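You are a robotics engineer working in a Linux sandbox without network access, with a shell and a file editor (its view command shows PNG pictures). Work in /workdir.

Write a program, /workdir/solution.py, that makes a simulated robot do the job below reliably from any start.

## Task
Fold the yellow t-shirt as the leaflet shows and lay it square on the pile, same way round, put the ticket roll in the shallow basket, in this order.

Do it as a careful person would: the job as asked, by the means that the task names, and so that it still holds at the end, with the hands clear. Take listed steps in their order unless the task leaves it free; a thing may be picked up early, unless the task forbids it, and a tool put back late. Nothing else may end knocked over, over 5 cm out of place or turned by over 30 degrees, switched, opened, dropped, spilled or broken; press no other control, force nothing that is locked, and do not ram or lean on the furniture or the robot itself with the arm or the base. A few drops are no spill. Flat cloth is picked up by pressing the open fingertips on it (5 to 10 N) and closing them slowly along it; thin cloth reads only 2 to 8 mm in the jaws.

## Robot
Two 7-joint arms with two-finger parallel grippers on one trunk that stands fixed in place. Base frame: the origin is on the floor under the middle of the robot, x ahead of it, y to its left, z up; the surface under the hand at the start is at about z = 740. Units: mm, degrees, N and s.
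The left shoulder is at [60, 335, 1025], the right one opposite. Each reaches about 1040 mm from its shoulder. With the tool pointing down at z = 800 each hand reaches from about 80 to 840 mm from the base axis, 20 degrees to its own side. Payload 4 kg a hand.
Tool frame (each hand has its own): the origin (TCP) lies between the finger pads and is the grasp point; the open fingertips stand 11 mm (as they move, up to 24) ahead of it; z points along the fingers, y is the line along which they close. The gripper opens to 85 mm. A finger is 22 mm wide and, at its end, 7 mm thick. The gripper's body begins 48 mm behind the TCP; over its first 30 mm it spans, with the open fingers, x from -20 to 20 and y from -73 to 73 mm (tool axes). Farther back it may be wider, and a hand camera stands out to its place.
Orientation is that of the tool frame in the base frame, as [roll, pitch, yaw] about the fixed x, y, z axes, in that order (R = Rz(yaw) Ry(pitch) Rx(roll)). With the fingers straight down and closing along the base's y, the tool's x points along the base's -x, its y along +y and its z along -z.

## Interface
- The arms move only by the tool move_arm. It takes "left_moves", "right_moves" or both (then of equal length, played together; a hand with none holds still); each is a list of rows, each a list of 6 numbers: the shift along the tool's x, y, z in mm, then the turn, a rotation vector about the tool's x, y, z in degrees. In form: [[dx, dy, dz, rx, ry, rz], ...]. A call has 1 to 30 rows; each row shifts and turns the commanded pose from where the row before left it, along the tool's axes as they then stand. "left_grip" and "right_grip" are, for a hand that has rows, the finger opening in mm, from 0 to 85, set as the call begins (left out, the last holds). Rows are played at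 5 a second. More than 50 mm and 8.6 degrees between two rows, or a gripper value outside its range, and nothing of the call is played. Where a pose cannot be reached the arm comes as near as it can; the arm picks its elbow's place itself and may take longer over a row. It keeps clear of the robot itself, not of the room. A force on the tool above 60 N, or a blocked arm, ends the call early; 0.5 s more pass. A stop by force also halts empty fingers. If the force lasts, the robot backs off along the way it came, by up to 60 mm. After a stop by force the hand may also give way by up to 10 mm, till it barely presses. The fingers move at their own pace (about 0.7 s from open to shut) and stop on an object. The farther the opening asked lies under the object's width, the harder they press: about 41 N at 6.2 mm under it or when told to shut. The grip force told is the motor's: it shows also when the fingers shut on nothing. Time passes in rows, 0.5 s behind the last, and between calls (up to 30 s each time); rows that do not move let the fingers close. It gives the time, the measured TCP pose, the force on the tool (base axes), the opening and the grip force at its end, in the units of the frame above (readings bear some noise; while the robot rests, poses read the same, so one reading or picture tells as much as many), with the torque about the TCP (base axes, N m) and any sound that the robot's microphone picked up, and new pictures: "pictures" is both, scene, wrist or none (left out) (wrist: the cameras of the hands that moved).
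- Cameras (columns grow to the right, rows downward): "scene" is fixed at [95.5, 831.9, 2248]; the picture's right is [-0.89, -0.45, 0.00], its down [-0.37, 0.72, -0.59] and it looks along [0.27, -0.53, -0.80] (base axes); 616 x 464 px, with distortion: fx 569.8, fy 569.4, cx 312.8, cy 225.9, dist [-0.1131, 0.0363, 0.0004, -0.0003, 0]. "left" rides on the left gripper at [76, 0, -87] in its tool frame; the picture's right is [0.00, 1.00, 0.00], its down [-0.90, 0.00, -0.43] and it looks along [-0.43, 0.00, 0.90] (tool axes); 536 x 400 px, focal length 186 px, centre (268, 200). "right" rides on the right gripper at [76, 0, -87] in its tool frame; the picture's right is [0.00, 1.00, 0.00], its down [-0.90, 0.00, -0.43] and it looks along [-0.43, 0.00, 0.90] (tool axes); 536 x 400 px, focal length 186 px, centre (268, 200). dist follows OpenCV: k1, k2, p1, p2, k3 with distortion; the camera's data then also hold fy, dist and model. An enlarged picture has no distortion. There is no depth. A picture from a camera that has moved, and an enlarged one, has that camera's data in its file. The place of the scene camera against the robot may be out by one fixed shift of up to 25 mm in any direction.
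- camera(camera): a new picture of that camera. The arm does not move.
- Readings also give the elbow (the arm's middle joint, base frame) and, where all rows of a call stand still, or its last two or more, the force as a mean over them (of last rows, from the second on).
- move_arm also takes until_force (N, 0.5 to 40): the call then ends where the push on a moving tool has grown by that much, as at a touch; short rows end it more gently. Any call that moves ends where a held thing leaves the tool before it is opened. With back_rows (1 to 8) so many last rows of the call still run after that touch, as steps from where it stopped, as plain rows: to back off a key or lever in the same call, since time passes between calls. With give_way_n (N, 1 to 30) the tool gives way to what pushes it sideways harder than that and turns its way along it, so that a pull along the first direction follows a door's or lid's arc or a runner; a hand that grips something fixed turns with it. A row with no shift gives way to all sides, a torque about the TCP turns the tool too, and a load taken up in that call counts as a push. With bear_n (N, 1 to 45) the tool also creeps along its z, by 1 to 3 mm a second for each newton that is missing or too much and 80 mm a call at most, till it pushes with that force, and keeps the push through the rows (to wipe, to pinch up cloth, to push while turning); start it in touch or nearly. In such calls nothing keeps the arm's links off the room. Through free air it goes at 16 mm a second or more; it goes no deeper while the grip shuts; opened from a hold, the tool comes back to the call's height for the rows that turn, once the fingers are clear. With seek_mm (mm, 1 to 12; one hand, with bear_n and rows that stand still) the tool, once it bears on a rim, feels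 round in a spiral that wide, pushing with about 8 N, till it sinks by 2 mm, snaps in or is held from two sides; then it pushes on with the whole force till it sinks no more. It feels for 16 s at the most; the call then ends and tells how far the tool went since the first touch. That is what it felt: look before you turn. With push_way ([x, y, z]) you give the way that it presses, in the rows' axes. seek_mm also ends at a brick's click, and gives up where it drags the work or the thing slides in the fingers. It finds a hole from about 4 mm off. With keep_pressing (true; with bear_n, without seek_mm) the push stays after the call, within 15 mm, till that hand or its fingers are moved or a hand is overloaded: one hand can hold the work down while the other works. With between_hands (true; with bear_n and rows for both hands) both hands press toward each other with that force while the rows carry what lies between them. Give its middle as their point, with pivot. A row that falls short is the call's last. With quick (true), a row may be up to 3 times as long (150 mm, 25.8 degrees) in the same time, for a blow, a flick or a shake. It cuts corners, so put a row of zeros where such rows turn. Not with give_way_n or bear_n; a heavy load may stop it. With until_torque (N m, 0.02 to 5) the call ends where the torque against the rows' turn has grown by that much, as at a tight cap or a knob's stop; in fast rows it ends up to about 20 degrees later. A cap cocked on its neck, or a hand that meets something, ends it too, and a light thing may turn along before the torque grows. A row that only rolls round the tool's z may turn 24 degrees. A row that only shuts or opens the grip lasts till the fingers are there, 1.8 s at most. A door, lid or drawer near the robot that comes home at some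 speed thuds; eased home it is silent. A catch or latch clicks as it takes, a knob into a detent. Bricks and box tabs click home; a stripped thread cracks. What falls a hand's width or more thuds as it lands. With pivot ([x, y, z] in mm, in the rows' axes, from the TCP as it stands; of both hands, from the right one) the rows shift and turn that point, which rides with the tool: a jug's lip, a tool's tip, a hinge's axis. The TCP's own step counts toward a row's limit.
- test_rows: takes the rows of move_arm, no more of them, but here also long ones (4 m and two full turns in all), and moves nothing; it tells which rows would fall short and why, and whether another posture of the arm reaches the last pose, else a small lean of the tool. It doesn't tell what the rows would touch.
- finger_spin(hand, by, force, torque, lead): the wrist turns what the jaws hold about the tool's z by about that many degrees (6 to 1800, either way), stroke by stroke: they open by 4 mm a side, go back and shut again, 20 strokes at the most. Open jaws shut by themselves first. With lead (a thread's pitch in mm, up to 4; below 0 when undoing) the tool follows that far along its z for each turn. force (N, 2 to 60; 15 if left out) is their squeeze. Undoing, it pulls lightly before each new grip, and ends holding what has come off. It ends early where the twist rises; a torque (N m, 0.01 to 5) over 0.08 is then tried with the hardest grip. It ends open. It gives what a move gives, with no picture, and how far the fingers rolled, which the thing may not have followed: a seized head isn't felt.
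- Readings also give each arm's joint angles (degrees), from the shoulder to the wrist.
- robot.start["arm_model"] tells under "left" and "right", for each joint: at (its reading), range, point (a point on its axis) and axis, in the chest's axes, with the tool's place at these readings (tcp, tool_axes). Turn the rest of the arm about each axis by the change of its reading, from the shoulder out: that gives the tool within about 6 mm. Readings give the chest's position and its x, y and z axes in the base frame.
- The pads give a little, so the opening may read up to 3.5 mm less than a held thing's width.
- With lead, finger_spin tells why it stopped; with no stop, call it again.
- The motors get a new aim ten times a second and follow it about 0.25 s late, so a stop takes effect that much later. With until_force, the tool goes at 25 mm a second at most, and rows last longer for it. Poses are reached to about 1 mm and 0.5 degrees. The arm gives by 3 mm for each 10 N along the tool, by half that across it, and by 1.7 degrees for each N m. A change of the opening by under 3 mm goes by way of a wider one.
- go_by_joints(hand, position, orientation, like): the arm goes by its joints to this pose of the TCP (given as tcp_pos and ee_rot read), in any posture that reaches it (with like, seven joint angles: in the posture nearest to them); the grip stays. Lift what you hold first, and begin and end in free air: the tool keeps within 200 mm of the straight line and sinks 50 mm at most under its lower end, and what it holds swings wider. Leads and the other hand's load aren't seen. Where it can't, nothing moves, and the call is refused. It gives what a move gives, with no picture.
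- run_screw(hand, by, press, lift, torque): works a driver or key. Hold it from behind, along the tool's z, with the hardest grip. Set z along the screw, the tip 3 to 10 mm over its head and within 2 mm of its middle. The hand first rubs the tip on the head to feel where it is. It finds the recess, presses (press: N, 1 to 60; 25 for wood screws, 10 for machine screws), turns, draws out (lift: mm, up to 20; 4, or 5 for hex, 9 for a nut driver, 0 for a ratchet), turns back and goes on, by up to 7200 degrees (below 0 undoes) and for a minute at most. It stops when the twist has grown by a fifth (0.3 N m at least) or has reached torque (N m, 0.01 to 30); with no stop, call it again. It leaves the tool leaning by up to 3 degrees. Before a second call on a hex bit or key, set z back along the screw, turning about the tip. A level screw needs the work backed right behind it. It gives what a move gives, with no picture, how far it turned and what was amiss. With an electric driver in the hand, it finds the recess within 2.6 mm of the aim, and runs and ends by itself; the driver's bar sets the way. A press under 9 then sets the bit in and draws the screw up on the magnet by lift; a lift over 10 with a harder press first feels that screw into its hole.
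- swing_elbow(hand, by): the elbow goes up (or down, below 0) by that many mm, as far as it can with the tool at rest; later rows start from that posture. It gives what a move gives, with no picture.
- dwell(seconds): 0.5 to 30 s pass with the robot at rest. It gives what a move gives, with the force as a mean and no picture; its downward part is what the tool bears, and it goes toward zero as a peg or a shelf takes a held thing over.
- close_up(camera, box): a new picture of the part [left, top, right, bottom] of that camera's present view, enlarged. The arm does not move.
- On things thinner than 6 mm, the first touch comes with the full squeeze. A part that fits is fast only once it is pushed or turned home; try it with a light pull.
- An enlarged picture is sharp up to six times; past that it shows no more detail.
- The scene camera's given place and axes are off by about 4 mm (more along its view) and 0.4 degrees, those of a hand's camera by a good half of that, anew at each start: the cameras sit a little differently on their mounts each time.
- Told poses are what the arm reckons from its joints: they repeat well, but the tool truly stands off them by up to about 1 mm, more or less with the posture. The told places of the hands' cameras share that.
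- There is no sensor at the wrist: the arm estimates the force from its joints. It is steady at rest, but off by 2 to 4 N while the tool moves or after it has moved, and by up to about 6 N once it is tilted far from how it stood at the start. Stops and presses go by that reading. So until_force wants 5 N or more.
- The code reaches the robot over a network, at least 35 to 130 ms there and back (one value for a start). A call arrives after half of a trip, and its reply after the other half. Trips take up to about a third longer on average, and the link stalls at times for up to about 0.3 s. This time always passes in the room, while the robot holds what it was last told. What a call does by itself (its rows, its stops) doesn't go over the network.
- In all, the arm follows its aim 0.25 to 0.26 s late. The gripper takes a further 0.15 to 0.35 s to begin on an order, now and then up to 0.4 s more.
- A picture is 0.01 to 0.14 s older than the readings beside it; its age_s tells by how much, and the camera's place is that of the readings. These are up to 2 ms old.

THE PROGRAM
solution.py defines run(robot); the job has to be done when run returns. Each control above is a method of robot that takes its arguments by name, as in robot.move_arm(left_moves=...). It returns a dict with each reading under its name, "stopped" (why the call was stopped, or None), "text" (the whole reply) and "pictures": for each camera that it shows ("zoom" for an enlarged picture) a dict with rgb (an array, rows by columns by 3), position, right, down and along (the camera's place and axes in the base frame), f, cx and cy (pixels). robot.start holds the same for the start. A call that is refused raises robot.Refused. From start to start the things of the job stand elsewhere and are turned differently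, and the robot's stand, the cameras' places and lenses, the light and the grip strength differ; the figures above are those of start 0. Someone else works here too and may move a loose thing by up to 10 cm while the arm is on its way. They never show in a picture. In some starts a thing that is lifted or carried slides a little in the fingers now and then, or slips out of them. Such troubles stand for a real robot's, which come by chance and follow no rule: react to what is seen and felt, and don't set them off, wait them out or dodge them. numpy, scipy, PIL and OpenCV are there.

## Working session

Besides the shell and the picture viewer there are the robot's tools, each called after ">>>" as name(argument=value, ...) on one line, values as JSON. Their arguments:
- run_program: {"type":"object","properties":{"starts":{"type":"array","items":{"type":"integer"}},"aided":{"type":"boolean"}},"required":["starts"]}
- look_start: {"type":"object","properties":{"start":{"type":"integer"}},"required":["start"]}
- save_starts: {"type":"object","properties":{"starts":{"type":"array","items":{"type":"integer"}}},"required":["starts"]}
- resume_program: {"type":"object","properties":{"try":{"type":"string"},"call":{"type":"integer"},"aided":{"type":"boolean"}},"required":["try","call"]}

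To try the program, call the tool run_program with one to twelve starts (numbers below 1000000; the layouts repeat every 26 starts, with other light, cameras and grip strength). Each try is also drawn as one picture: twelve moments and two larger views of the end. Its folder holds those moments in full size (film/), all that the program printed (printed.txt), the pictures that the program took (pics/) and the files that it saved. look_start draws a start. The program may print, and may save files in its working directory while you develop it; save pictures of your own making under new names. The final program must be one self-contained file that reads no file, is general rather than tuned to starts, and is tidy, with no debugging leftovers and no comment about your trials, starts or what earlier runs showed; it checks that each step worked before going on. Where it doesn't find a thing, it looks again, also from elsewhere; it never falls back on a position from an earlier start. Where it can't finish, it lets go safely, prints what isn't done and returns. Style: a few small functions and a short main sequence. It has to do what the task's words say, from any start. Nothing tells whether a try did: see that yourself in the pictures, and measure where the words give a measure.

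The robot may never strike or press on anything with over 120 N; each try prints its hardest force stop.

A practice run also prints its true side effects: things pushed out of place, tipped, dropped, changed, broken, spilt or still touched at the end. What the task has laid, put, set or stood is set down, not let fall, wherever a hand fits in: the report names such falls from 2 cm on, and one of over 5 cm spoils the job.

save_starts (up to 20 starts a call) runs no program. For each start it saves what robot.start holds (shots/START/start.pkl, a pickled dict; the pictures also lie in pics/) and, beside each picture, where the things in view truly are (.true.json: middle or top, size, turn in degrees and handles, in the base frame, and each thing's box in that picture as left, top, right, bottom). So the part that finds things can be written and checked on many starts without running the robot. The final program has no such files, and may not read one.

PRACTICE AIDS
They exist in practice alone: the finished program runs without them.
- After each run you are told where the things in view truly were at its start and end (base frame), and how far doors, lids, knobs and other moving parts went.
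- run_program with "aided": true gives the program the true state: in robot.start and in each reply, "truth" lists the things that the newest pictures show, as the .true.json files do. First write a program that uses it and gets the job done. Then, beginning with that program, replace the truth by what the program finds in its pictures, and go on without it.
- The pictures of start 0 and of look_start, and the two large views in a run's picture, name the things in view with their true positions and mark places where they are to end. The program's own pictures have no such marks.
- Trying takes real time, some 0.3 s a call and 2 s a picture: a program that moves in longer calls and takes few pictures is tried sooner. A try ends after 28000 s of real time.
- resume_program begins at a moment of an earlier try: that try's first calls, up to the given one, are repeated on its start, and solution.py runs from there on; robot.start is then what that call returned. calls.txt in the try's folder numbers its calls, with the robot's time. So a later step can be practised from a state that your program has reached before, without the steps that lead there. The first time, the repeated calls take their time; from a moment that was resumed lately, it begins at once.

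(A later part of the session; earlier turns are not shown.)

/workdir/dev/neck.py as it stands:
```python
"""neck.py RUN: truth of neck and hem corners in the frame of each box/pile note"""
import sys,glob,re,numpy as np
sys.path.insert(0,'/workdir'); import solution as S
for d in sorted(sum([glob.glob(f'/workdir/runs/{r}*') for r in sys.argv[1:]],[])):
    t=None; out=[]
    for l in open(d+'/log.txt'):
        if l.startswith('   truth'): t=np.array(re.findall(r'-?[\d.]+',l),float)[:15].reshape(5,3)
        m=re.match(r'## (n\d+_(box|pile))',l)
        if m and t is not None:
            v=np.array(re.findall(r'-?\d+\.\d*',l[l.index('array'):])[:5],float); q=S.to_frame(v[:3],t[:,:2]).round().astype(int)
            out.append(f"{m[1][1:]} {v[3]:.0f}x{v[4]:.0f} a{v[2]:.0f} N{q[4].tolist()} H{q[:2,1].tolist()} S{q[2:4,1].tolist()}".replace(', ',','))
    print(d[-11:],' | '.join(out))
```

>>> run_program(starts=[16,22,30,32,36,37,40,44], aided=true)

```text
start 16: the program ran to its end; ended at 424 s after 202 calls; force stops 0; side effects: none; picture: runs/033_start16/film.png
truly, at the start (base frame, mm): yellow t-shirt middle [516.0, 262.0, 782.0], its own corners (two of the hem, then the upper outer ends) [[485.0, 238.0, 746.0], [519.0, 287.0, 745.0], [528.0, 349.0, 745.0], [538.0, 196.0, 745.0]], the middle of its top edge [525.0, 306.0, 796.0], 18% lying open; ticket roll middle [774.0, -386.0, 755.0], turned 98.0 degrees; folded yellow t-shirt middle [522.0, -497.0, 771.0], turned -91.0 degrees; folded yellow t-shirt middle [532.0, -494.0, 750.0], turned -93.0 degrees; raffle lollipop carton middle [780.0, 325.0, 890.0], turned -92.0 degrees; mint chew carton middle [780.0, -647.0, 890.0], turned -93.0 degrees; shallow basket middle [508.0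, 267.0, 770.0], turned -114.0 degrees; mint chew carton middle [780.0, -647.0, 790.0], turned -89.0 degrees; raffle lollipop carton middle [780.0, 325.0, 790.0], turned -88.0 degrees
truly, at the end (base frame, mm): yellow t-shirt middle [521.0, -502.0, 797.0], its own corners (two of the hem, then the upper outer ends) [[578.0, -458.0, 785.0], [570.0, -529.0, 800.0], [550.0, -565.0, 803.0], [589.0, -449.0, 783.0]], the middle of its top edge [642.0, -508.0, 766.0], 29% lying open; ticket roll middle [774.0, -386.0, 755.0], turned 98.0 degrees; shirt basket top [508.0, 267.0, 744.0], turned -114.0 degrees; shallow basket middle [508.0, 267.0, 770.0], turned -114.0 degrees; folded yellow t-shirt middle [515.0, -496.0, 771.0], turned -90.0 degrees; folded yellow t-shirt middle [525.0, -493.0, 750.0], turned -92.0 degrees; raffle lollipop carton middle [780.0, 325.0, 890.0], turned -92.0 degrees
Not done: the ticket roll is not in the basket (the ticket roll could not be put in the basket).

start 22: the program ran to its end; ended at 592 s after 260 calls; force stops 0; side effects: prize tee is still touched; picture: runs/033_start22/film.png
truly, at the start (base frame, mm): yellow t-shirt middle [537.0, 328.0, 782.0], its own corners (two of the hem, then the upper outer ends) [[537.0, 289.0, 746.0], [520.0, 346.0, 745.0], [477.0, 392.0, 745.0], [603.0, 304.0, 745.0]], the middle of its top edge [508.0, 363.0, 796.0], 18% lying open; ticket roll middle [662.0, -434.0, 755.0], turned 65.0 degrees; shallow basket middle [529.0, 324.0, 770.0], turned -62.0 degrees; raffle lollipop carton middle [780.0, 425.0, 890.0], turned -92.0 degrees; leaflet middle [798.0, 50.0, 873.0], turned -90.0 degrees; folded yellow t-shirt middle [468.0, -410.0, 771.0], turned -85.0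 degrees
truly, at the end (base frame, mm): yellow t-shirt middle [469.0, -46.0, 748.0], its own corners (two of the hem, then the upper outer ends) [[685.0, 16.0, 758.0], [698.0, -173.0, 752.0], [332.0, -157.0, 750.0], [331.0, 26.0, 756.0]], the middle of its top edge [286.0, -20.0, 742.0], 66% lying open; ticket roll middle [662.0, -434.0, 755.0], turned 65.0 degrees; shirt basket top [530.0, 323.0, 744.0], turned -62.0 degrees; folded yellow t-shirt middle [468.0, -410.0, 771.0], turned -85.0 degrees; shallow basket middle [530.0, 323.0, 770.0], turned -62.0 degrees; folded yellow t-shirt middle [480.0, -403.0, 750.0], turned -88.0 degrees; mint chew carton middle [780.0, -547.0, 890.0], turned -93.0 degrees

start 30: the program ran to its end; ended at 514 s after 226 calls; force stops 0; side effects: none; picture: runs/033_start30/film.png
truly, at the start (base frame, mm): yellow t-shirt middle [565.0, 362.0, 782.0], its own corners (two of the hem, then the upper outer ends) [[551.0, 326.0, 746.0], [555.0, 385.0, 745.0], [532.0, 444.0, 745.0], [619.0, 317.0, 745.0]], the middle of its top edge [551.0, 405.0, 796.0], 18% lying open; ticket roll middle [775.0, -379.0, 755.0], turned 168.0 degrees; shallow basket middle [556.0, 362.0, 770.0], turned -83.0 degrees
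truly, at the end (base frame, mm): yellow t-shirt middle [536.0, -403.0, 798.0], its own corners (two of the hem, then the upper outer ends) [[611.0, -365.0, 785.0], [598.0, -438.0, 785.0], [589.0, -480.0, 795.0], [588.0, -327.0, 792.0]], the middle of its top edge [658.0, -405.0, 782.0], 28% lying open; ticket roll middle [556.0, 359.0, 759.0], turned -133.0 degrees; shirt basket top [556.0, 362.0, 744.0], turned -83.0 degrees; shallow basket middle [556.0, 362.0, 770.0], turned -83.0 degrees; raffle lollipop carton middle [880.0, 425.0, 890.0], turned -92.0 degrees

start 32: the program ran to its end; ended at 322 s after 154 calls; force stops 0; side effects: none; picture: runs/033_start32/film.png
truly, at the start (base frame, mm): yellow t-shirt middle [637.0, 354.0, 782.0], its own corners (two of the hem, then the upper outer ends) [[605.0, 331.0, 746.0], [641.0, 378.0, 745.0], [654.0, 440.0, 745.0], [656.0, 286.0, 745.0]], the middle of its top edge [649.0, 397.0, 796.0], 18% lying open; ticket roll middle [780.0, -265.0, 755.0], turned 142.0 degrees; shallow basket middle [629.0, 359.0, 770.0], turned -117.0 degrees
truly, at the end (base frame, mm): yellow t-shirt middle [579.0, -342.0, 796.0], its own corners (two of the hem, then the upper outer ends) [[667.0, -312.0, 788.0], [631.0, -388.0, 788.0], [641.0, -364.0, 783.0], [635.0, -265.0, 792.0]], the middle of its top edge [700.0, -327.0, 773.0], 29% lying open; ticket roll middle [632.0, 354.0, 759.0], turned -173.0 degrees; shirt basket top [629.0, 359.0, 744.0], turned -117.0 degrees; shallow basket middle [629.0, 359.0, 770.0], turned -117.0 degrees; raffle lollipop carton middle [880.0, 425.0, 890.0], turned -92.0 degrees; raffle lollipop carton middle [880.0, 425.0, 790.0], turned -88.0 degrees

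start 36: the program ran to its end; ended at 284 s after 138 calls; force stops 0; side effects: none; picture: runs/033_start36/film.png
truly, at the start (base frame, mm): yellow t-shirt middle [475.0, 333.0, 782.0], its own corners (two of the hem, then the upper outer ends) [[467.0, 295.0, 746.0], [461.0, 354.0, 745.0], [428.0, 408.0, 745.0], [535.0, 297.0, 745.0]], the middle of its top edge [454.0, 373.0, 796.0], 18% lying open; ticket roll middle [761.0, -383.0, 755.0], turned -14.0 degrees; shallow basket middle [466.0, 331.0, 770.0], turned -74.0 degrees; raffle lollipop carton middle [780.0, 375.0, 890.0], turned -92.0 degrees; raffle lollipop carton middle [780.0, 375.0, 790.0], turned -88.0 degrees
truly, at the end (base frame, mm): yellow t-shirt middle [513.0, -445.0, 797.0], its own corners (two of the hem, then the upper outer ends) [[559.0, -400.0, 784.0], [574.0, -467.0, 788.0], [591.0, -455.0, 791.0], [555.0, -370.0, 783.0]], the middle of its top edge [625.0, -410.0, 770.0], 27% lying open; ticket roll middle [466.0, 327.0, 759.0], turned 49.0 degrees; shirt basket top [466.0, 331.0, 744.0], turned -74.0 degrees; shallow basket middle [466.0, 331.0, 770.0], turned -74.0 degrees; raffle lollipop carton middle [780.0, 375.0, 890.0], turned -92.0 degrees

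start 37: the program ran to its end; ended at 278 s after 139 calls; force stops 0; side effects: none; picture: runs/033_start37/film.png
truly, at the start (base frame, mm): yellow t-shirt middle [503.0, 369.0, 782.0], its own corners (two of the hem, then the upper outer ends) [[490.0, 333.0, 746.0], [492.0, 392.0, 745.0], [466.0, 449.0, 745.0], [558.0, 326.0, 745.0]], the middle of its top edge [487.0, 412.0, 796.0], 17% lying open; ticket roll middle [757.0, -352.0, 755.0], turned 53.0 degrees; shallow basket middle [493.0, 369.0, 770.0], turned -81.0 degrees; raffle lollipop carton middle [780.0, 425.0, 890.0], turned -92.0 degrees
truly, at the end (base frame, mm): yellow t-shirt middle [487.0, -309.0, 800.0], its own corners (two of the hem, then the upper outer ends) [[523.0, -250.0, 783.0], [543.0, -323.0, 783.0], [573.0, -330.0, 796.0], [539.0, -237.0, 793.0]], the middle of its top edge [595.0, -272.0, 774.0], 28% lying open; ticket roll middle [495.0, 366.0, 759.0], turned 113.0 degrees; shirt basket top [493.0, 369.0, 744.0], turned -81.0 degrees; shallow basket middle [493.0, 369.0, 770.0], turned -81.0 degrees; raffle lollipop carton middle [780.0, 425.0, 890.0], turned -92.0 degrees; raffle lollipop carton middle [780.0, 425.0, 790.0], turned -88.0 degrees

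start 40: the program ran to its end; ended at 338 s after 163 calls; force stops 0; side effects: none; picture: runs/033_start40/film.png
truly, at the start (base frame, mm): yellow t-shirt middle [538.0, 263.0, 782.0], its own corners (two of the hem, then the upper outer ends) [[506.0, 239.0, 746.0], [541.0, 287.0, 745.0], [552.0, 349.0, 745.0], [559.0, 196.0, 745.0]], the middle of its top edge [548.0, 307.0, 796.0], 18% lying open; ticket roll middle [677.0, -499.0, 755.0], turned 151.0 degrees; shallow basket middle [529.0, 267.0, 770.0], turned -115.0 degrees; folded yellow t-shirt middle [434.0, -421.0, 771.0], turned -90.0 degrees; folded yellow t-shirt middle [444.0, -417.0, 750.0], turned -92.0 degrees
truly, at the end (base frame, mm): yellow t-shirt middle [427.0, -421.0, 796.0], its own corners (two of the hem, then the upper outer ends) [[501.0, -376.0, 786.0], [484.0, -480.0, 785.0], [486.0, -491.0, 789.0], [475.0, -351.0, 798.0]], the middle of its top edge [548.0, -417.0, 771.0], 29% lying open; ticket roll middle [532.0, 264.0, 759.0], turned -143.0 degrees; shirt basket top [532.0, 265.0, 744.0], turned -114.0 degrees; shallow basket middle [532.0, 265.0, 770.0], turned -114.0 degrees; raffle lollipop carton middle [780.0, 375.0, 890.0], turned -92.0 degrees; raffle lollipop carton middle [780.0, 375.0, 790.0], turned -88.0 degrees

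start 44: the program ran to its end; ended at 593 s after 276 calls; force stops 0; side effects: prize tee is still touched; picture: runs/033_start44/film.png
truly, at the start (base frame, mm): yellow t-shirt middle [496.0, 190.0, 782.0], its own corners (two of the hem, then the upper outer ends) [[466.0, 165.0, 746.0], [498.0, 215.0, 745.0], [506.0, 277.0, 745.0], [521.0, 124.0, 745.0]], the middle of its top edge [504.0, 235.0, 796.0], 18% lying open; ticket roll middle [756.0, -443.0, 755.0], turned 165.0 degrees; shallow basket middle [488.0, 194.0, 770.0], turned -112.0 degrees; raffle lollipop carton middle [780.0, 275.0, 890.0], turned -92.0 degrees; raffle lollipop carton middle [780.0, 275.0, 790.0], turned -88.0 degrees; leaflet middle [825.0, -163.0, 873.0], turned -88.0 degrees
truly, at the end (base frame, mm): yellow t-shirt middle [546.0, -610.0, 926.0], its own corners (two of the hem, then the upper outer ends) [[534.0, -571.0, 836.0], [525.0, -655.0, 837.0], [559.0, -693.0, 850.0], [539.0, -560.0, 880.0]], the middle of its top edge [569.0, -608.0, 798.0], 10% lying open; ticket roll middle [756.0, -443.0, 755.0], turned 165.0 degrees; shirt basket top [488.0, 194.0, 744.0], turned -112.0 degrees; folded yellow t-shirt middle [434.0, -593.0, 771.0], turned -90.0 degrees; mint chew carton middle [780.0, -697.0, 890.0], turned -93.0 degrees; folded yellow t-shirt middle [444.0, -591.0, 750.0], turned -93.0 degrees; mint chew carton middle [780.0, -697.0, 790.0], turned -89.0 degrees; mint chew carton middle [900.0, -697.0, 890.0], turned -93.0 degrees; raffle sign middle [889.0, -507.0, 803.0], turned -90.0 degrees
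```

```bash
cd /workdir; ./sm 033; python3 dev/neck.py 033
```

```text
== start16: 028 up None|s456|040 up None|s402|s412|053 up 2@-150|s283|068_spread 1@0,310|079_side -2|089_box [389,171],b12,d14|105_box [218,176],b9,d12|117_pile over: 19,1852,at: [-8,-0]|121_pile over: 13,1812,at: [-8,-0]|
== start22: 029 None|s491|041 up None|s424|s438|s441|055 up 1@-157|069_spread 2@-1,308|079_side 2|!! unwind left [70 36 96 71 141 -105 -166]|090_box [405,183],b11,d14|91 fold_hem>pinch>press left  row 4 row 4: joint 6,7 at its end 1 is at the shoulder; short by 25 mm and 7 deg|92 pinch>press left  row 1 row 1: joint 6,7 at its end 1 is at the shoulder; short by 23 mm and 6 degrees|93 press left  row 1 row 1: joint 6,7 at its end 1 is at the shoulder; short by 23 mm and 6 degrees|!! MISHAP the hands were stopped on their way to the cloth|!! unwind left [69 42 107 72 133 -112 -160 ]|098_before None|110 None|s444|123 None|s378|135 None|!! MISHAP the hem does not show|141_before None|153 None|s490|165 None|s476|s484|178 1@-172|192_spread up 0@0,312|s358|s362|207_spread 1@-78,384|s270|222_spread 1@3,286|s284|236_spread None,300|!! unwind right [70 32 93 73 145 -102 -167]|246_side -8|247 fold_side>pinch>press left  row 6 row 6: the arm would meet the other arm; short by 18 mm and 1 degrees|!! MISHAP the hands were stopped on their way to the cloth|!! unwind right [69 30 89 72 147 -101 -169]|252_before None|!! unwind right [27 26 82 81 153 -95 -128]|
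== start30: 028 None|s430|s471|s489|043 up None|s291|s301|s329|057 3@78|!! MISHAP the cloth slipped or the hands were stopped|074 None|s489|086 None|s338|s363|s378|100 None|!! MISHAP the hem does not show|106_before None|118 None|s480|s489|131 None|s383|s402|s413|145 up 1@173|159_spread 0@-1,316|169_side -8|181_box [427,169],b14,d12|197_box [209,177],b14,d9|210_pile over: 9,1876,at: [2,-14]|
== start32: 030 None|s441|042 up None|s339|s347|055 1@87|!! MISHAP the fingers did not get hold of the cloth|067 1@87|s281|s284|083_spread 1@5,305|095_side -8|106_box [427,165],b10,d14|122_box [212,177],b9,d9|134_pile over: 17,1812,at: [-2,-8]|138_pile over: 17,1828,at: [-1,-8]|
== start36: 028 None|s435|s445|041 up None|s280|s289|s304|055 1@91|58 hold_up>pinch>press left  row 14 row 14: the arm would meet the other arm; short by 12 mm and 0 degrees|s252|s257|s264|073_spread 1@12,312|083_side -4|094_box [423,165],b8,d10|110_box [215,168],b8,d10|122_pile over: 7,1800,at: [-3,-2]|
== start37: 029 None|s451|042 None|s332|054 1@77|s265|s269|072_spread None,304|082_side -0|093_box [413,181],b11,d18|109_box [212,191],b10,d8|123_pile over: 13,1924,at: [-14,-7]|
== start40: 028 None|s456|s474|s480|042 up None|!! MISHAP the cloth slipped or the hands were stopped|057 up None|s444|s490|070 up None|s394|s406|083 up 2@-162|s284|098_spread 1@-4,306|108_side -3|118_box [417,176],b16,d18|135_box [213,180],b12,d8|147_pile over: 5,1696,at: [-4,-16]|
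== start44: 029 None|s410|s455|042 2@-168|056_spread 1@-4,312|066_side -4|077_box [415,164],b11,d11|093_box [206,169],b9,d8|105_pile over: 11,1748,at: [17,-11]|121_before up None|133 up None|s488|145 up None|s341|s356|s366|159 None|!! MISHAP the hem does not show|165_before None|177 None|s481|s490|190 None|s356|s372|203 up 0@-180|s273|s284|220_spread 3@-0,276|s280|s284|235_spread 1@-1,290|245_side -9|255_box [415,163],b16,d18|270_box [203,172],b10,d20|
033_start16 089_box 390x172 a6 N[-203,2] H[10,5] S[-62,72] | 105_box 218x177 a6 N[-115,2] H[63,-35] S[-56,70] | 117_pile 219x181 a180 N[-116,15] H[-36,35] S[71,-44] | 121_pile 219x181 a180 N[-115,14] H[-36,35] S[71,-45]
033_start22 090_box 405x183 a-0 N[-205,5] H[18,-13] S[-92,86]
033_start30 181_box 428x169 a2 N[-213,10] H[14,-6] S[-63,88] | 197_box 209x177 a5 N[-106,9] H[22,-7] S[-63,88] | 210_pile 219x181 a176 N[-116,-8] H[-45,29] S[72,-81]
033_start32 106_box 428x166 a10 N[-212,5] H[18,-8] S[-13,78] | 122_box 212x177 a8 N[-107,5] H[-1,-7] S[-9,81] | 134_pile 218x181 a182 N[-118,-5] H[-23,52] S[28,-71] | 138_pile 218x181 a182 N[-119,-6] H[-23,52] S[28,-71]
033_start36 094_box 424x165 a12 N[-211,-11] H[20,3] S[-22,61] | 110_box 216x168 a10 N[-106,-9] H[20,-1] S[-19,65] | 122_pile 217x181 a198 N[-113,2] H[-28,40] S[34,-58]
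033_start37 093_box 414x182 a-0 N[-204,15] H[34,-14] S[-52,64] | 109_box 212x192 a1 N[-106,15] H[56,-14] S[-53,62] | 123_pile 218x183 a188 N[-114,-24] H[-56,19] S[31,-66]
033_start40 118_box 417x176 a2 N[-208,17] H[19,-18] S[-58,78] | 135_box 213x181 a3 N[-107,15] H[42,-28] S[-60,78] | 147_pile 215x179 a180 N[-115,-6] H[-47,57] S[68,-72]
033_start44 077_box 416x164 a-2 N[-205,-9] H[15,-4] S[-92,83] | 093_box 207x169 a-2 N[-98,-13] H[21,-4] S[-94,84] | 105_pile 218x181 a184 N[-107,-9] H[-25,28] S[89,-69] | 255_box 416x163 a-2 N[-210,-20] H[17,-49] S[-82,67] | 270_box 203x172 a-3 N[-102,-14] H[29,-59] S[-77,72]
```

```bash
cd /workdir; F='s/\[[0-9]*|[0-9.]*\] //; s/, /,/g; s/  */ /g; s/array//g; s/; the comm.*//'; grep -A7 '^## roll' runs/033_start16/log.txt | grep -v -e truth -e piletop | head -24 | sed "$F" | cut -c1-200; echo; ./lg 033_start22 79 98 220 | grep -v truth; sed -n '79,98p' runs/033_start22/joints.txt | tr -d ' '; sed -n '86,92p' runs/033_start22/calls.txt
```

```text
## roll [ 779. -384. -90.] [57. 55.]
127 put_roll_away>move_roll r[ 772 -386 837][-4 24 -2] F[-1 0 1] w80.3 GUARD 35
128 put_roll_away>move_roll r[ 772 -386 836][-4 24 -2] F[-1 0 2] w80.3 GUARD 65
129 put_roll_away>move_roll>grip r[ 773 -386 836][-4 24 -2] F[1 0 1] w18.5 
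130 put_roll_away>move_roll>grip r[ 772 -386 836][-4 24 -2] F[1 0 1] w80.3 
131 put_roll_away>move_roll r[ 752 -386 936][-4 24 -2] F[0 0 2] w80.3 
132 put_roll_away>stand l[ 368 623 1118][0 0 0] F[ 0 -2 0] w85.2 
133 put_roll_away>locate>stand r[ 442 262 1049][ 0 12 12] F[ 0 0 -1] w85.2 
--
## roll [ 779. -384. -90.] [57. 55.]
137 put_roll_away>move_roll r[ 772 -387 837][-4 24 -2] F[0 2 1] w80.3 GUARD 35
138 put_roll_away>move_roll r[ 772 -387 836][-4 24 -2] F[0 2 1] w80.3 GUARD 65
139 put_roll_away>move_roll>grip r[ 772 -387 836][-4 24 -2] F[0 2 1] w17.9 
140 put_roll_away>move_roll>grip r[ 772 -387 836][-4 24 -2] F[0 2 1] w80.3 
141 put_roll_away>move_roll r[ 753 -385 936][-4 24 -2] F[0 0 2] w80.3 
142 put_roll_away>stand l[ 368 624 1118][0 0 0] F[-1 -1 1] w85.2 
143 put_roll_away>locate>stand r[ 442 263 1050][ 0 12 12] F[-1 1 0] w85.2 
--
## roll [ 779. -384. -90.] [57. 55.]
147 put_roll_away>move_roll r[ 772 -386 836][-4 24 -2] F[ 0 -1 2] w80.3 GUARD 35
148 put_roll_away>move_roll r[ 772 -386 836][-4 24 -2] F[0 0 2] w80.3 GUARD 65
149 put_roll_away>move_roll>grip r[ 772 -386 836][-4 24 -2] F[ 0 -1 2] w17.6 
150 put_roll_away>move_roll>grip r[ 772 -386 836][-4 24 -2] F[ 0 -1 2] w80.0 
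151 put_roll_away>move_roll r[ 752 -386 936][-4 24 -2] F[ 0 -1 1] w79.6 

80 [1520|169.5] pinch>press l[296 -175 784][17 0 0] F[1 1 -1] w31.8 r[646 -157 786][0 0 0] F[0 0 2] w31.5 
81 [1543|170.6] pinch>press l[297 -175 765][17 0 0] F[2 2 7] w32.5 r[647 -158 765][0 0 0] F[0 0 6] w31.5 
82 [1554|171.4] pinch>press l[297 -175 765][17 0 0] F[2 3 8] w32.5 r[647 -158 765][0 0 0] F[-1 0 7] w31.5 
83 [1690|177.2] pinch>grip l[297 -176 766][17 0 0] F[1 2 7] w4.5 r[647 -157 766][0 0 0] F[-1 1 6] w2.4 
84 [1789|180.8] fold_side>swing l[298 -33 776][17 0 -33]  w2.4 r[642 -22 773][0 12 -30] F[0 -2 1] w2.4 
85 [1817|182.4] release>grip l[298 -34 786][17 0 -33] F[1 2 -3] w36.4 r[642 -22 782][0 12 -30] F[0 -1 0] w36.4 
86 [1843|184.6] fold_side>release l[309 7 882][17 0 -33] F[1 2 -2] w36.4 r[623 18 879][0 12 -30] F[0 1 -2] w36.4 
87 [1847|188.7] look>stand l[462 160 1148][0 3 0] F[0 2 -1] w85.0 r[463 -178 1150][0 3 0] F[0 -1 0] w85.0 
!! unwind left [70.8 36. 96.6 71.9 141.2 -105.7 -166.5]
## n090_box area 74332.0 {'box': (([473.8,-13.7,-0.3]),([405. ,183.2])),'bulge': 11,'dent': 14}
91 [1856|191.2] pinch>press l[507 136 1082][21 2 -2] F[-1 1 1] w40.2 r[518 -147 1065][-28 2 2] F[0 -1 1] w40.2 !! left hand out of reach,approached as far as the arm can: row 4 (row 4: joint 6,7 at its end (1 is at the s
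92 [1859|192.1] pinch>press l[507 136 1080][21 2 -2] F[0 2 0] w40.2 r[525 -143 1054][-31 2 3] F[0 0 2] w40.2 !! left hand out of reach,approached as far as the arm can: row 1 (row 1: joint 6,7 at its end (1 is at the sho
93 [1860|192.9] press l[508 136 1079][21 2 -2] F[1 2 0] w40.2 r[528 -142 1049][-33 2 3] F[-2 0 1] w40.2 !! left hand out of reach,approached as far as the arm can: row 1 (row 1: joint 6,7 at its end (1 is at the shoulder
!! MISHAP the hands were stopped on their way to the cloth
94 [1863|194.5] look>stand l[463 161 1149][0 3 0] F[0 1 -1] w85.0 r[463 -178 1149][0 3 0] F[1 -1 0] w84.7 
!! unwind left [69. 42.8 107.4 72. 133. -112.1 -160. ]
## n098_before area 74024.0 {'hem': None}
79
80[47,55,-34,81,34,55,-106][298,85,1271][-5,66,-52,66,51,70,-46][441,-370,1199]
81[47,56,-33,81,34,52,-107][300,78,1262][-5,68,-51,67,52,68,-46][445,-371,1190]
82[48,56,-33,81,34,52,-107][299,78,1262][-5,68,-51,67,52,67,-46][445,-371,1190]
83[48,56,-32,81,34,53,-107][299,78,1262][-5,68,-51,66,51,68,-46][445,-370,1189]
84[31,41,-10,133,56,-23,-112][297,194,1345][33,77,-35,37,63,91,-58][407,-114,1125]
85[30,39,-13,132,57,-21,-114][293,204,1352][33,76,-35,37,63,92,-58][406,-115,1130]
86[18,22,-18,131,113,-23,-169][209,289,1416][39,73,-34,25,61,103,-50][374,-82,1154]
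87[71,36,97,72,141,-106,-166][155,96,1362][-18,25,-66,70,25,96,-42][219,-390,1410]
88
89
90
91[61,58,114,74,115,-118,-175][245,23,1245][-9,32,-54,72,25,84,-69][275,-373,1384]
92[61,58,114,74,115,-117,-176][245,22,1244][-8,33,-53,73,25,83,-72][281,-371,1380]
93[61,58,114,74,115,-117,-176][245,22,1244][-8,34,-52,73,25,82,-74][285,-371,1378]
94[69,43,107,72,133,-112,-160][177,64,1330][-18,25,-66,70,25,96,-42][220,-391,1409]
95[23,15,-1,70,1,92,-24][163,292,1431][-18,25,-66,70,25,97,-42][222,-390,1409]
96
97
98
86 184.6 s move_arm
87 188.7 s move_arm
88 188.9 s camera
89 189.2 s close_up
90 189.3 s close_up
91 191.2 s move_arm
92 192.1 s move_arm
```

```bash
cd /workdir; ./lg 033_start30 58 66 220; ./lg 033_start40 43 49 220; ./lg 033_start32 56 62 220; for s in 16 22 30 32 36 37 40 44; do echo -n "$s: "; grep '^## span' runs/033_start$s/log.txt | awk '{printf "%d(%.1f>%.1f) ", $3,$4,$5; f=$6} END {print "grip",f}'; done
```

```text
58 [1161|125.2] release>grip r[737 -201 769][-94 0 9] F[-1 1 -2] w36.7 
 truth [[497,176,742],[740,138,742],[734,-193,757],[367,-115,723]] [603,-209,742] 0.79 774.0 None
59 [1171|126.6] bare_the_hem>release r[722 -205 869][-94 0 9] F[-1 1 -2] w36.7 
 truth [[497,176,742],[741,138,742],[765,-183,753],[368,-115,723]] [603,-209,742] 0.8 774.0 None
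60 [1185|131.9] pinch>press l[500 163 785][-12 0 0] F[0 0 -1] w32.0 r[746 124 781][18 23 7] F[1 0 -1] w31.6 
 truth [[498,177,742],[741,138,742],[765,-183,753],[368,-115,723]] [603,-209,742] 0.8 773.0 None
61 [1192|132.9] pinch>press l[501 161 767][-12 0 0] F[0 1 6] w32.5 r[748 125 768][18 23 7] F[-3 -1 7] w32.0 
 truth [[501,183,741],[744,139,742],[765,-183,753],[367,-115,723]] [603,-209,742] 0.81 773.0 None
62 [1205|134.5] pinch>grip l[502 161 768][-12 0 -1] F[0 -1 8] w2.7 r[750 124 769][18 23 7] F[0 -1 7] w1.5 
 truth [[503,170,743],[749,140,744],[764,-175,758],[367,-112,726]] [603,-209,742] 0.82 778.0 None
63 [1232|136.8] hold_up>carry l[488 133 894][-12 0 -9] F[0 -1 0] w2.4 r[731 89 889][18 15 15] F[0 1 -2] w0.9 
 truth [[492,138,866],[723,103,847],[767,-144,763],[367,-112,725]] [603,-209,742] 0.78 884.0 None
!! MISHAP the cloth slipped or the hands were stopped
64 [1244|138.3] release>grip r[731 90 893][18 15 15] F[-1 0 -2] w36.0 
 truth [[492,138,866],[686,170,745],[769,-137,764],[367,-112,725]] [603,-209,742] 0.79 884.0 None
65 [1256|139.9] lower>release r[711 84 992][18 15 15] F[-1 1 -1] w36.0 
 truth [[492,138,866],[686,170,745],[770,-137,764],[367,-112,725]] [603,-209,742] 0.79 884.0 None
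66 [1295|144.3] stand_aside>stand r[435 -501 1116][0 0 0] F[-1 -1 -2] w85.2 
## trail [600. -45.6 -90. ] 200 {'left': (180.0)}
43 [686|86.5] pinch>press l[445 -53 784][4 0 0] F[-2 -1 0] w32.0 
44 [696|87.5] pinch>press l[445 -52 767][4 0 0] F[-1 0 8] w32.4 
 truth [[619,115,747],[432,-43,741],[648,-242,753],[445,82,744]] [509,-167,749] 0.39 787.0 None
45 [781|93.3] pinch>grip l[446 -52 768][4 0 0] F[-1 0 8] w5.3 
 truth [[613,118,746],[433,-50,741],[648,-242,753],[437,67,746]] [507,-164,749] 0.38 787.0 None
46 [807|94.8] hold_up>carry l[428 -35 894][4 0 -9] F[-1 1 0] w0.0 r[627 -234 893][-90 0 9] F[-1 0 -1] w4.8 
 truth [[613,118,745],[435,-59,742],[626,-223,878],[437,66,745]] [521,-173,767] 0.37 891.0 None
!! MISHAP the cloth slipped or the hands were stopped
47 [820|95.8] release>grip l[428 -35 897][4 0 -9] F[0 1 0] w36.1 
 truth [[613,118,745],[435,-59,742],[626,-223,877],[437,66,745]] [521,-173,766] 0.37 890.0 None
48 [848|97.9] lower>release l[427 -31 996][4 0 -9] F[-1 1 -1] w36.1 
49 [893|101.5] stand_aside>stand l[435 408 1115][0 0 0] F[0 -1 0] w85.1 
## trail [545. -132. -75.] 200 {'right': (15.0)}
56 [1075|112] release>grip r[766 -142 771][-82 6 9] F[0 1 0] w36.4 
 truth [[487,172,757],[743,156,750],[758,-135,765],[406,-165,741]] [667,-191,742] 0.8 786.0 None
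57 [1088|113.4] bare_the_hem>release r[749 -146 872][-82 6 9] F[-1 0 -2] w36.4 
 truth [[487,172,757],[743,156,750],[765,-135,767],[406,-165,741]] [667,-191,742] 0.8 786.0 None
58 [1107|118.6] pinch>press l[506 184 785][-2 0 0] F[2 0 -1] w31.6 r[736 149 783][28 24 13] F[-2 0 -2] w32.4 
 truth [[487,172,757],[743,156,750],[766,-135,767],[406,-165,741]] [667,-191,742] 0.8 786.0 None
59 [1114|119.6] pinch>press l[505 184 765][-3 0 0] F[-1 -2 4] w32.0 r[738 150 768][28 24 13] F[-3 -3 5] w32.4 
 truth [[492,174,743],[745,157,745],[766,-135,767],[406,-165,741]] [667,-191,742] 0.81 786.0 None
60 [1119|120.5] pinch>press l[506 184 765][-3 0 0] F[0 -1 5] w32.0 r[738 150 768][28 24 13] F[-4 -3 6] w32.4 
 truth [[492,174,742],[745,157,745],[766,-135,767],[406,-165,741]] [667,-191,742] 0.81 786.0 None
61 [1140|123.3] pinch>grip l[507 182 766][-3 0 0] F[1 -2 7] w0.0 r[739 149 768][27 24 13] F[-2 -1 6] w1.6 
 truth [[494,185,742],[746,153,747],[766,-134,768],[406,-158,743]] [666,-191,742] 0.79 787.0 None
!! MISHAP the fingers did not get hold of the cloth
62 [1163|126.7] release>grip l[506 184 764][-3 0 0] F[1 0 6] w36.0 r[740 150 772][27 24 13] F[-1 0 -2] w35.6 
 truth [[492,169,742],[748,152,748],[766,-134,768],[406,-158,743]] [666,-191,742] 0.8 787.0 None
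16: 456(1.1>2.5) 402(1.0>0.9) 412(1.0>2.9) 283(0.2>0.8) grip 21.1
22: 491(-0.0>2.0) 424(0.4>0.9) 438(0.4>1.0) 441(0.4>1.6) 444(-0.3>0.9) 378(-0.2>1.5) 490(-0.7>1.6) 476(0.5>0.0) 484(0.5>1.9) 358(0.3>1.5) 362(0.3>1.9) 270(-0.0>1.8) 284(-1.0>0.5) grip 2.3
30: 430(-0.2>-0.9) 471(-0.2>0.2) 489(-0.2>1.9) 291(-0.6>-1.0) 301(-0.6>-0.9) 329(-0.6>-0.1) 489(-0.3>0.5) 338(0.2>-0.3) 363(0.2>1.1) 378(0.2>1.6) 480(-0.8>-0.1) 489(-0.8>0.8) 383(-0.2>-0.2) 402(-0.2>0.3) 413(-0.2>1.1) grip 7.9
32: 441(0.1>1.9) 339(0.1>1.0) 347(0.1>3.1) 281(-0.4>0.1) 284(-0.4>0.9) grip 43.8
36: 435(0.5>1.6) 445(0.5>2.4) 280(0.4>0.4) 289(0.4>1.2) 304(0.4>1.8) 252(0.3>0.9) 257(0.3>1.0) 264(0.3>3.0) grip 33.0
37: 451(-0.3>1.1) 332(-0.2>1.3) 265(0.2>1.0) 269(0.2>2.5) grip 38.9
40: 456(1.0>0.3) 474(1.0>1.8) 480(1.0>3.1) 444(0.2>1.1) 490(0.2>2.2) 394(-0.3>0.1) 406(-0.3>1.8) 284(0.3>1.1) grip 20.5
44: 410(0.1>1.1) 455(0.1>1.8) 488(0.4>2.2) 341(0.4>1.2) 356(0.4>1.2) 366(0.4>2.2) 481(0.1>1.1) 490(0.1>3.0) 356(0.2>0.9) 372(0.2>2.2) 273(0.3>0.7) 284(0.3>0.5) 280(0.6>1.6) 284(0.6>2.2) grip 6.9
```

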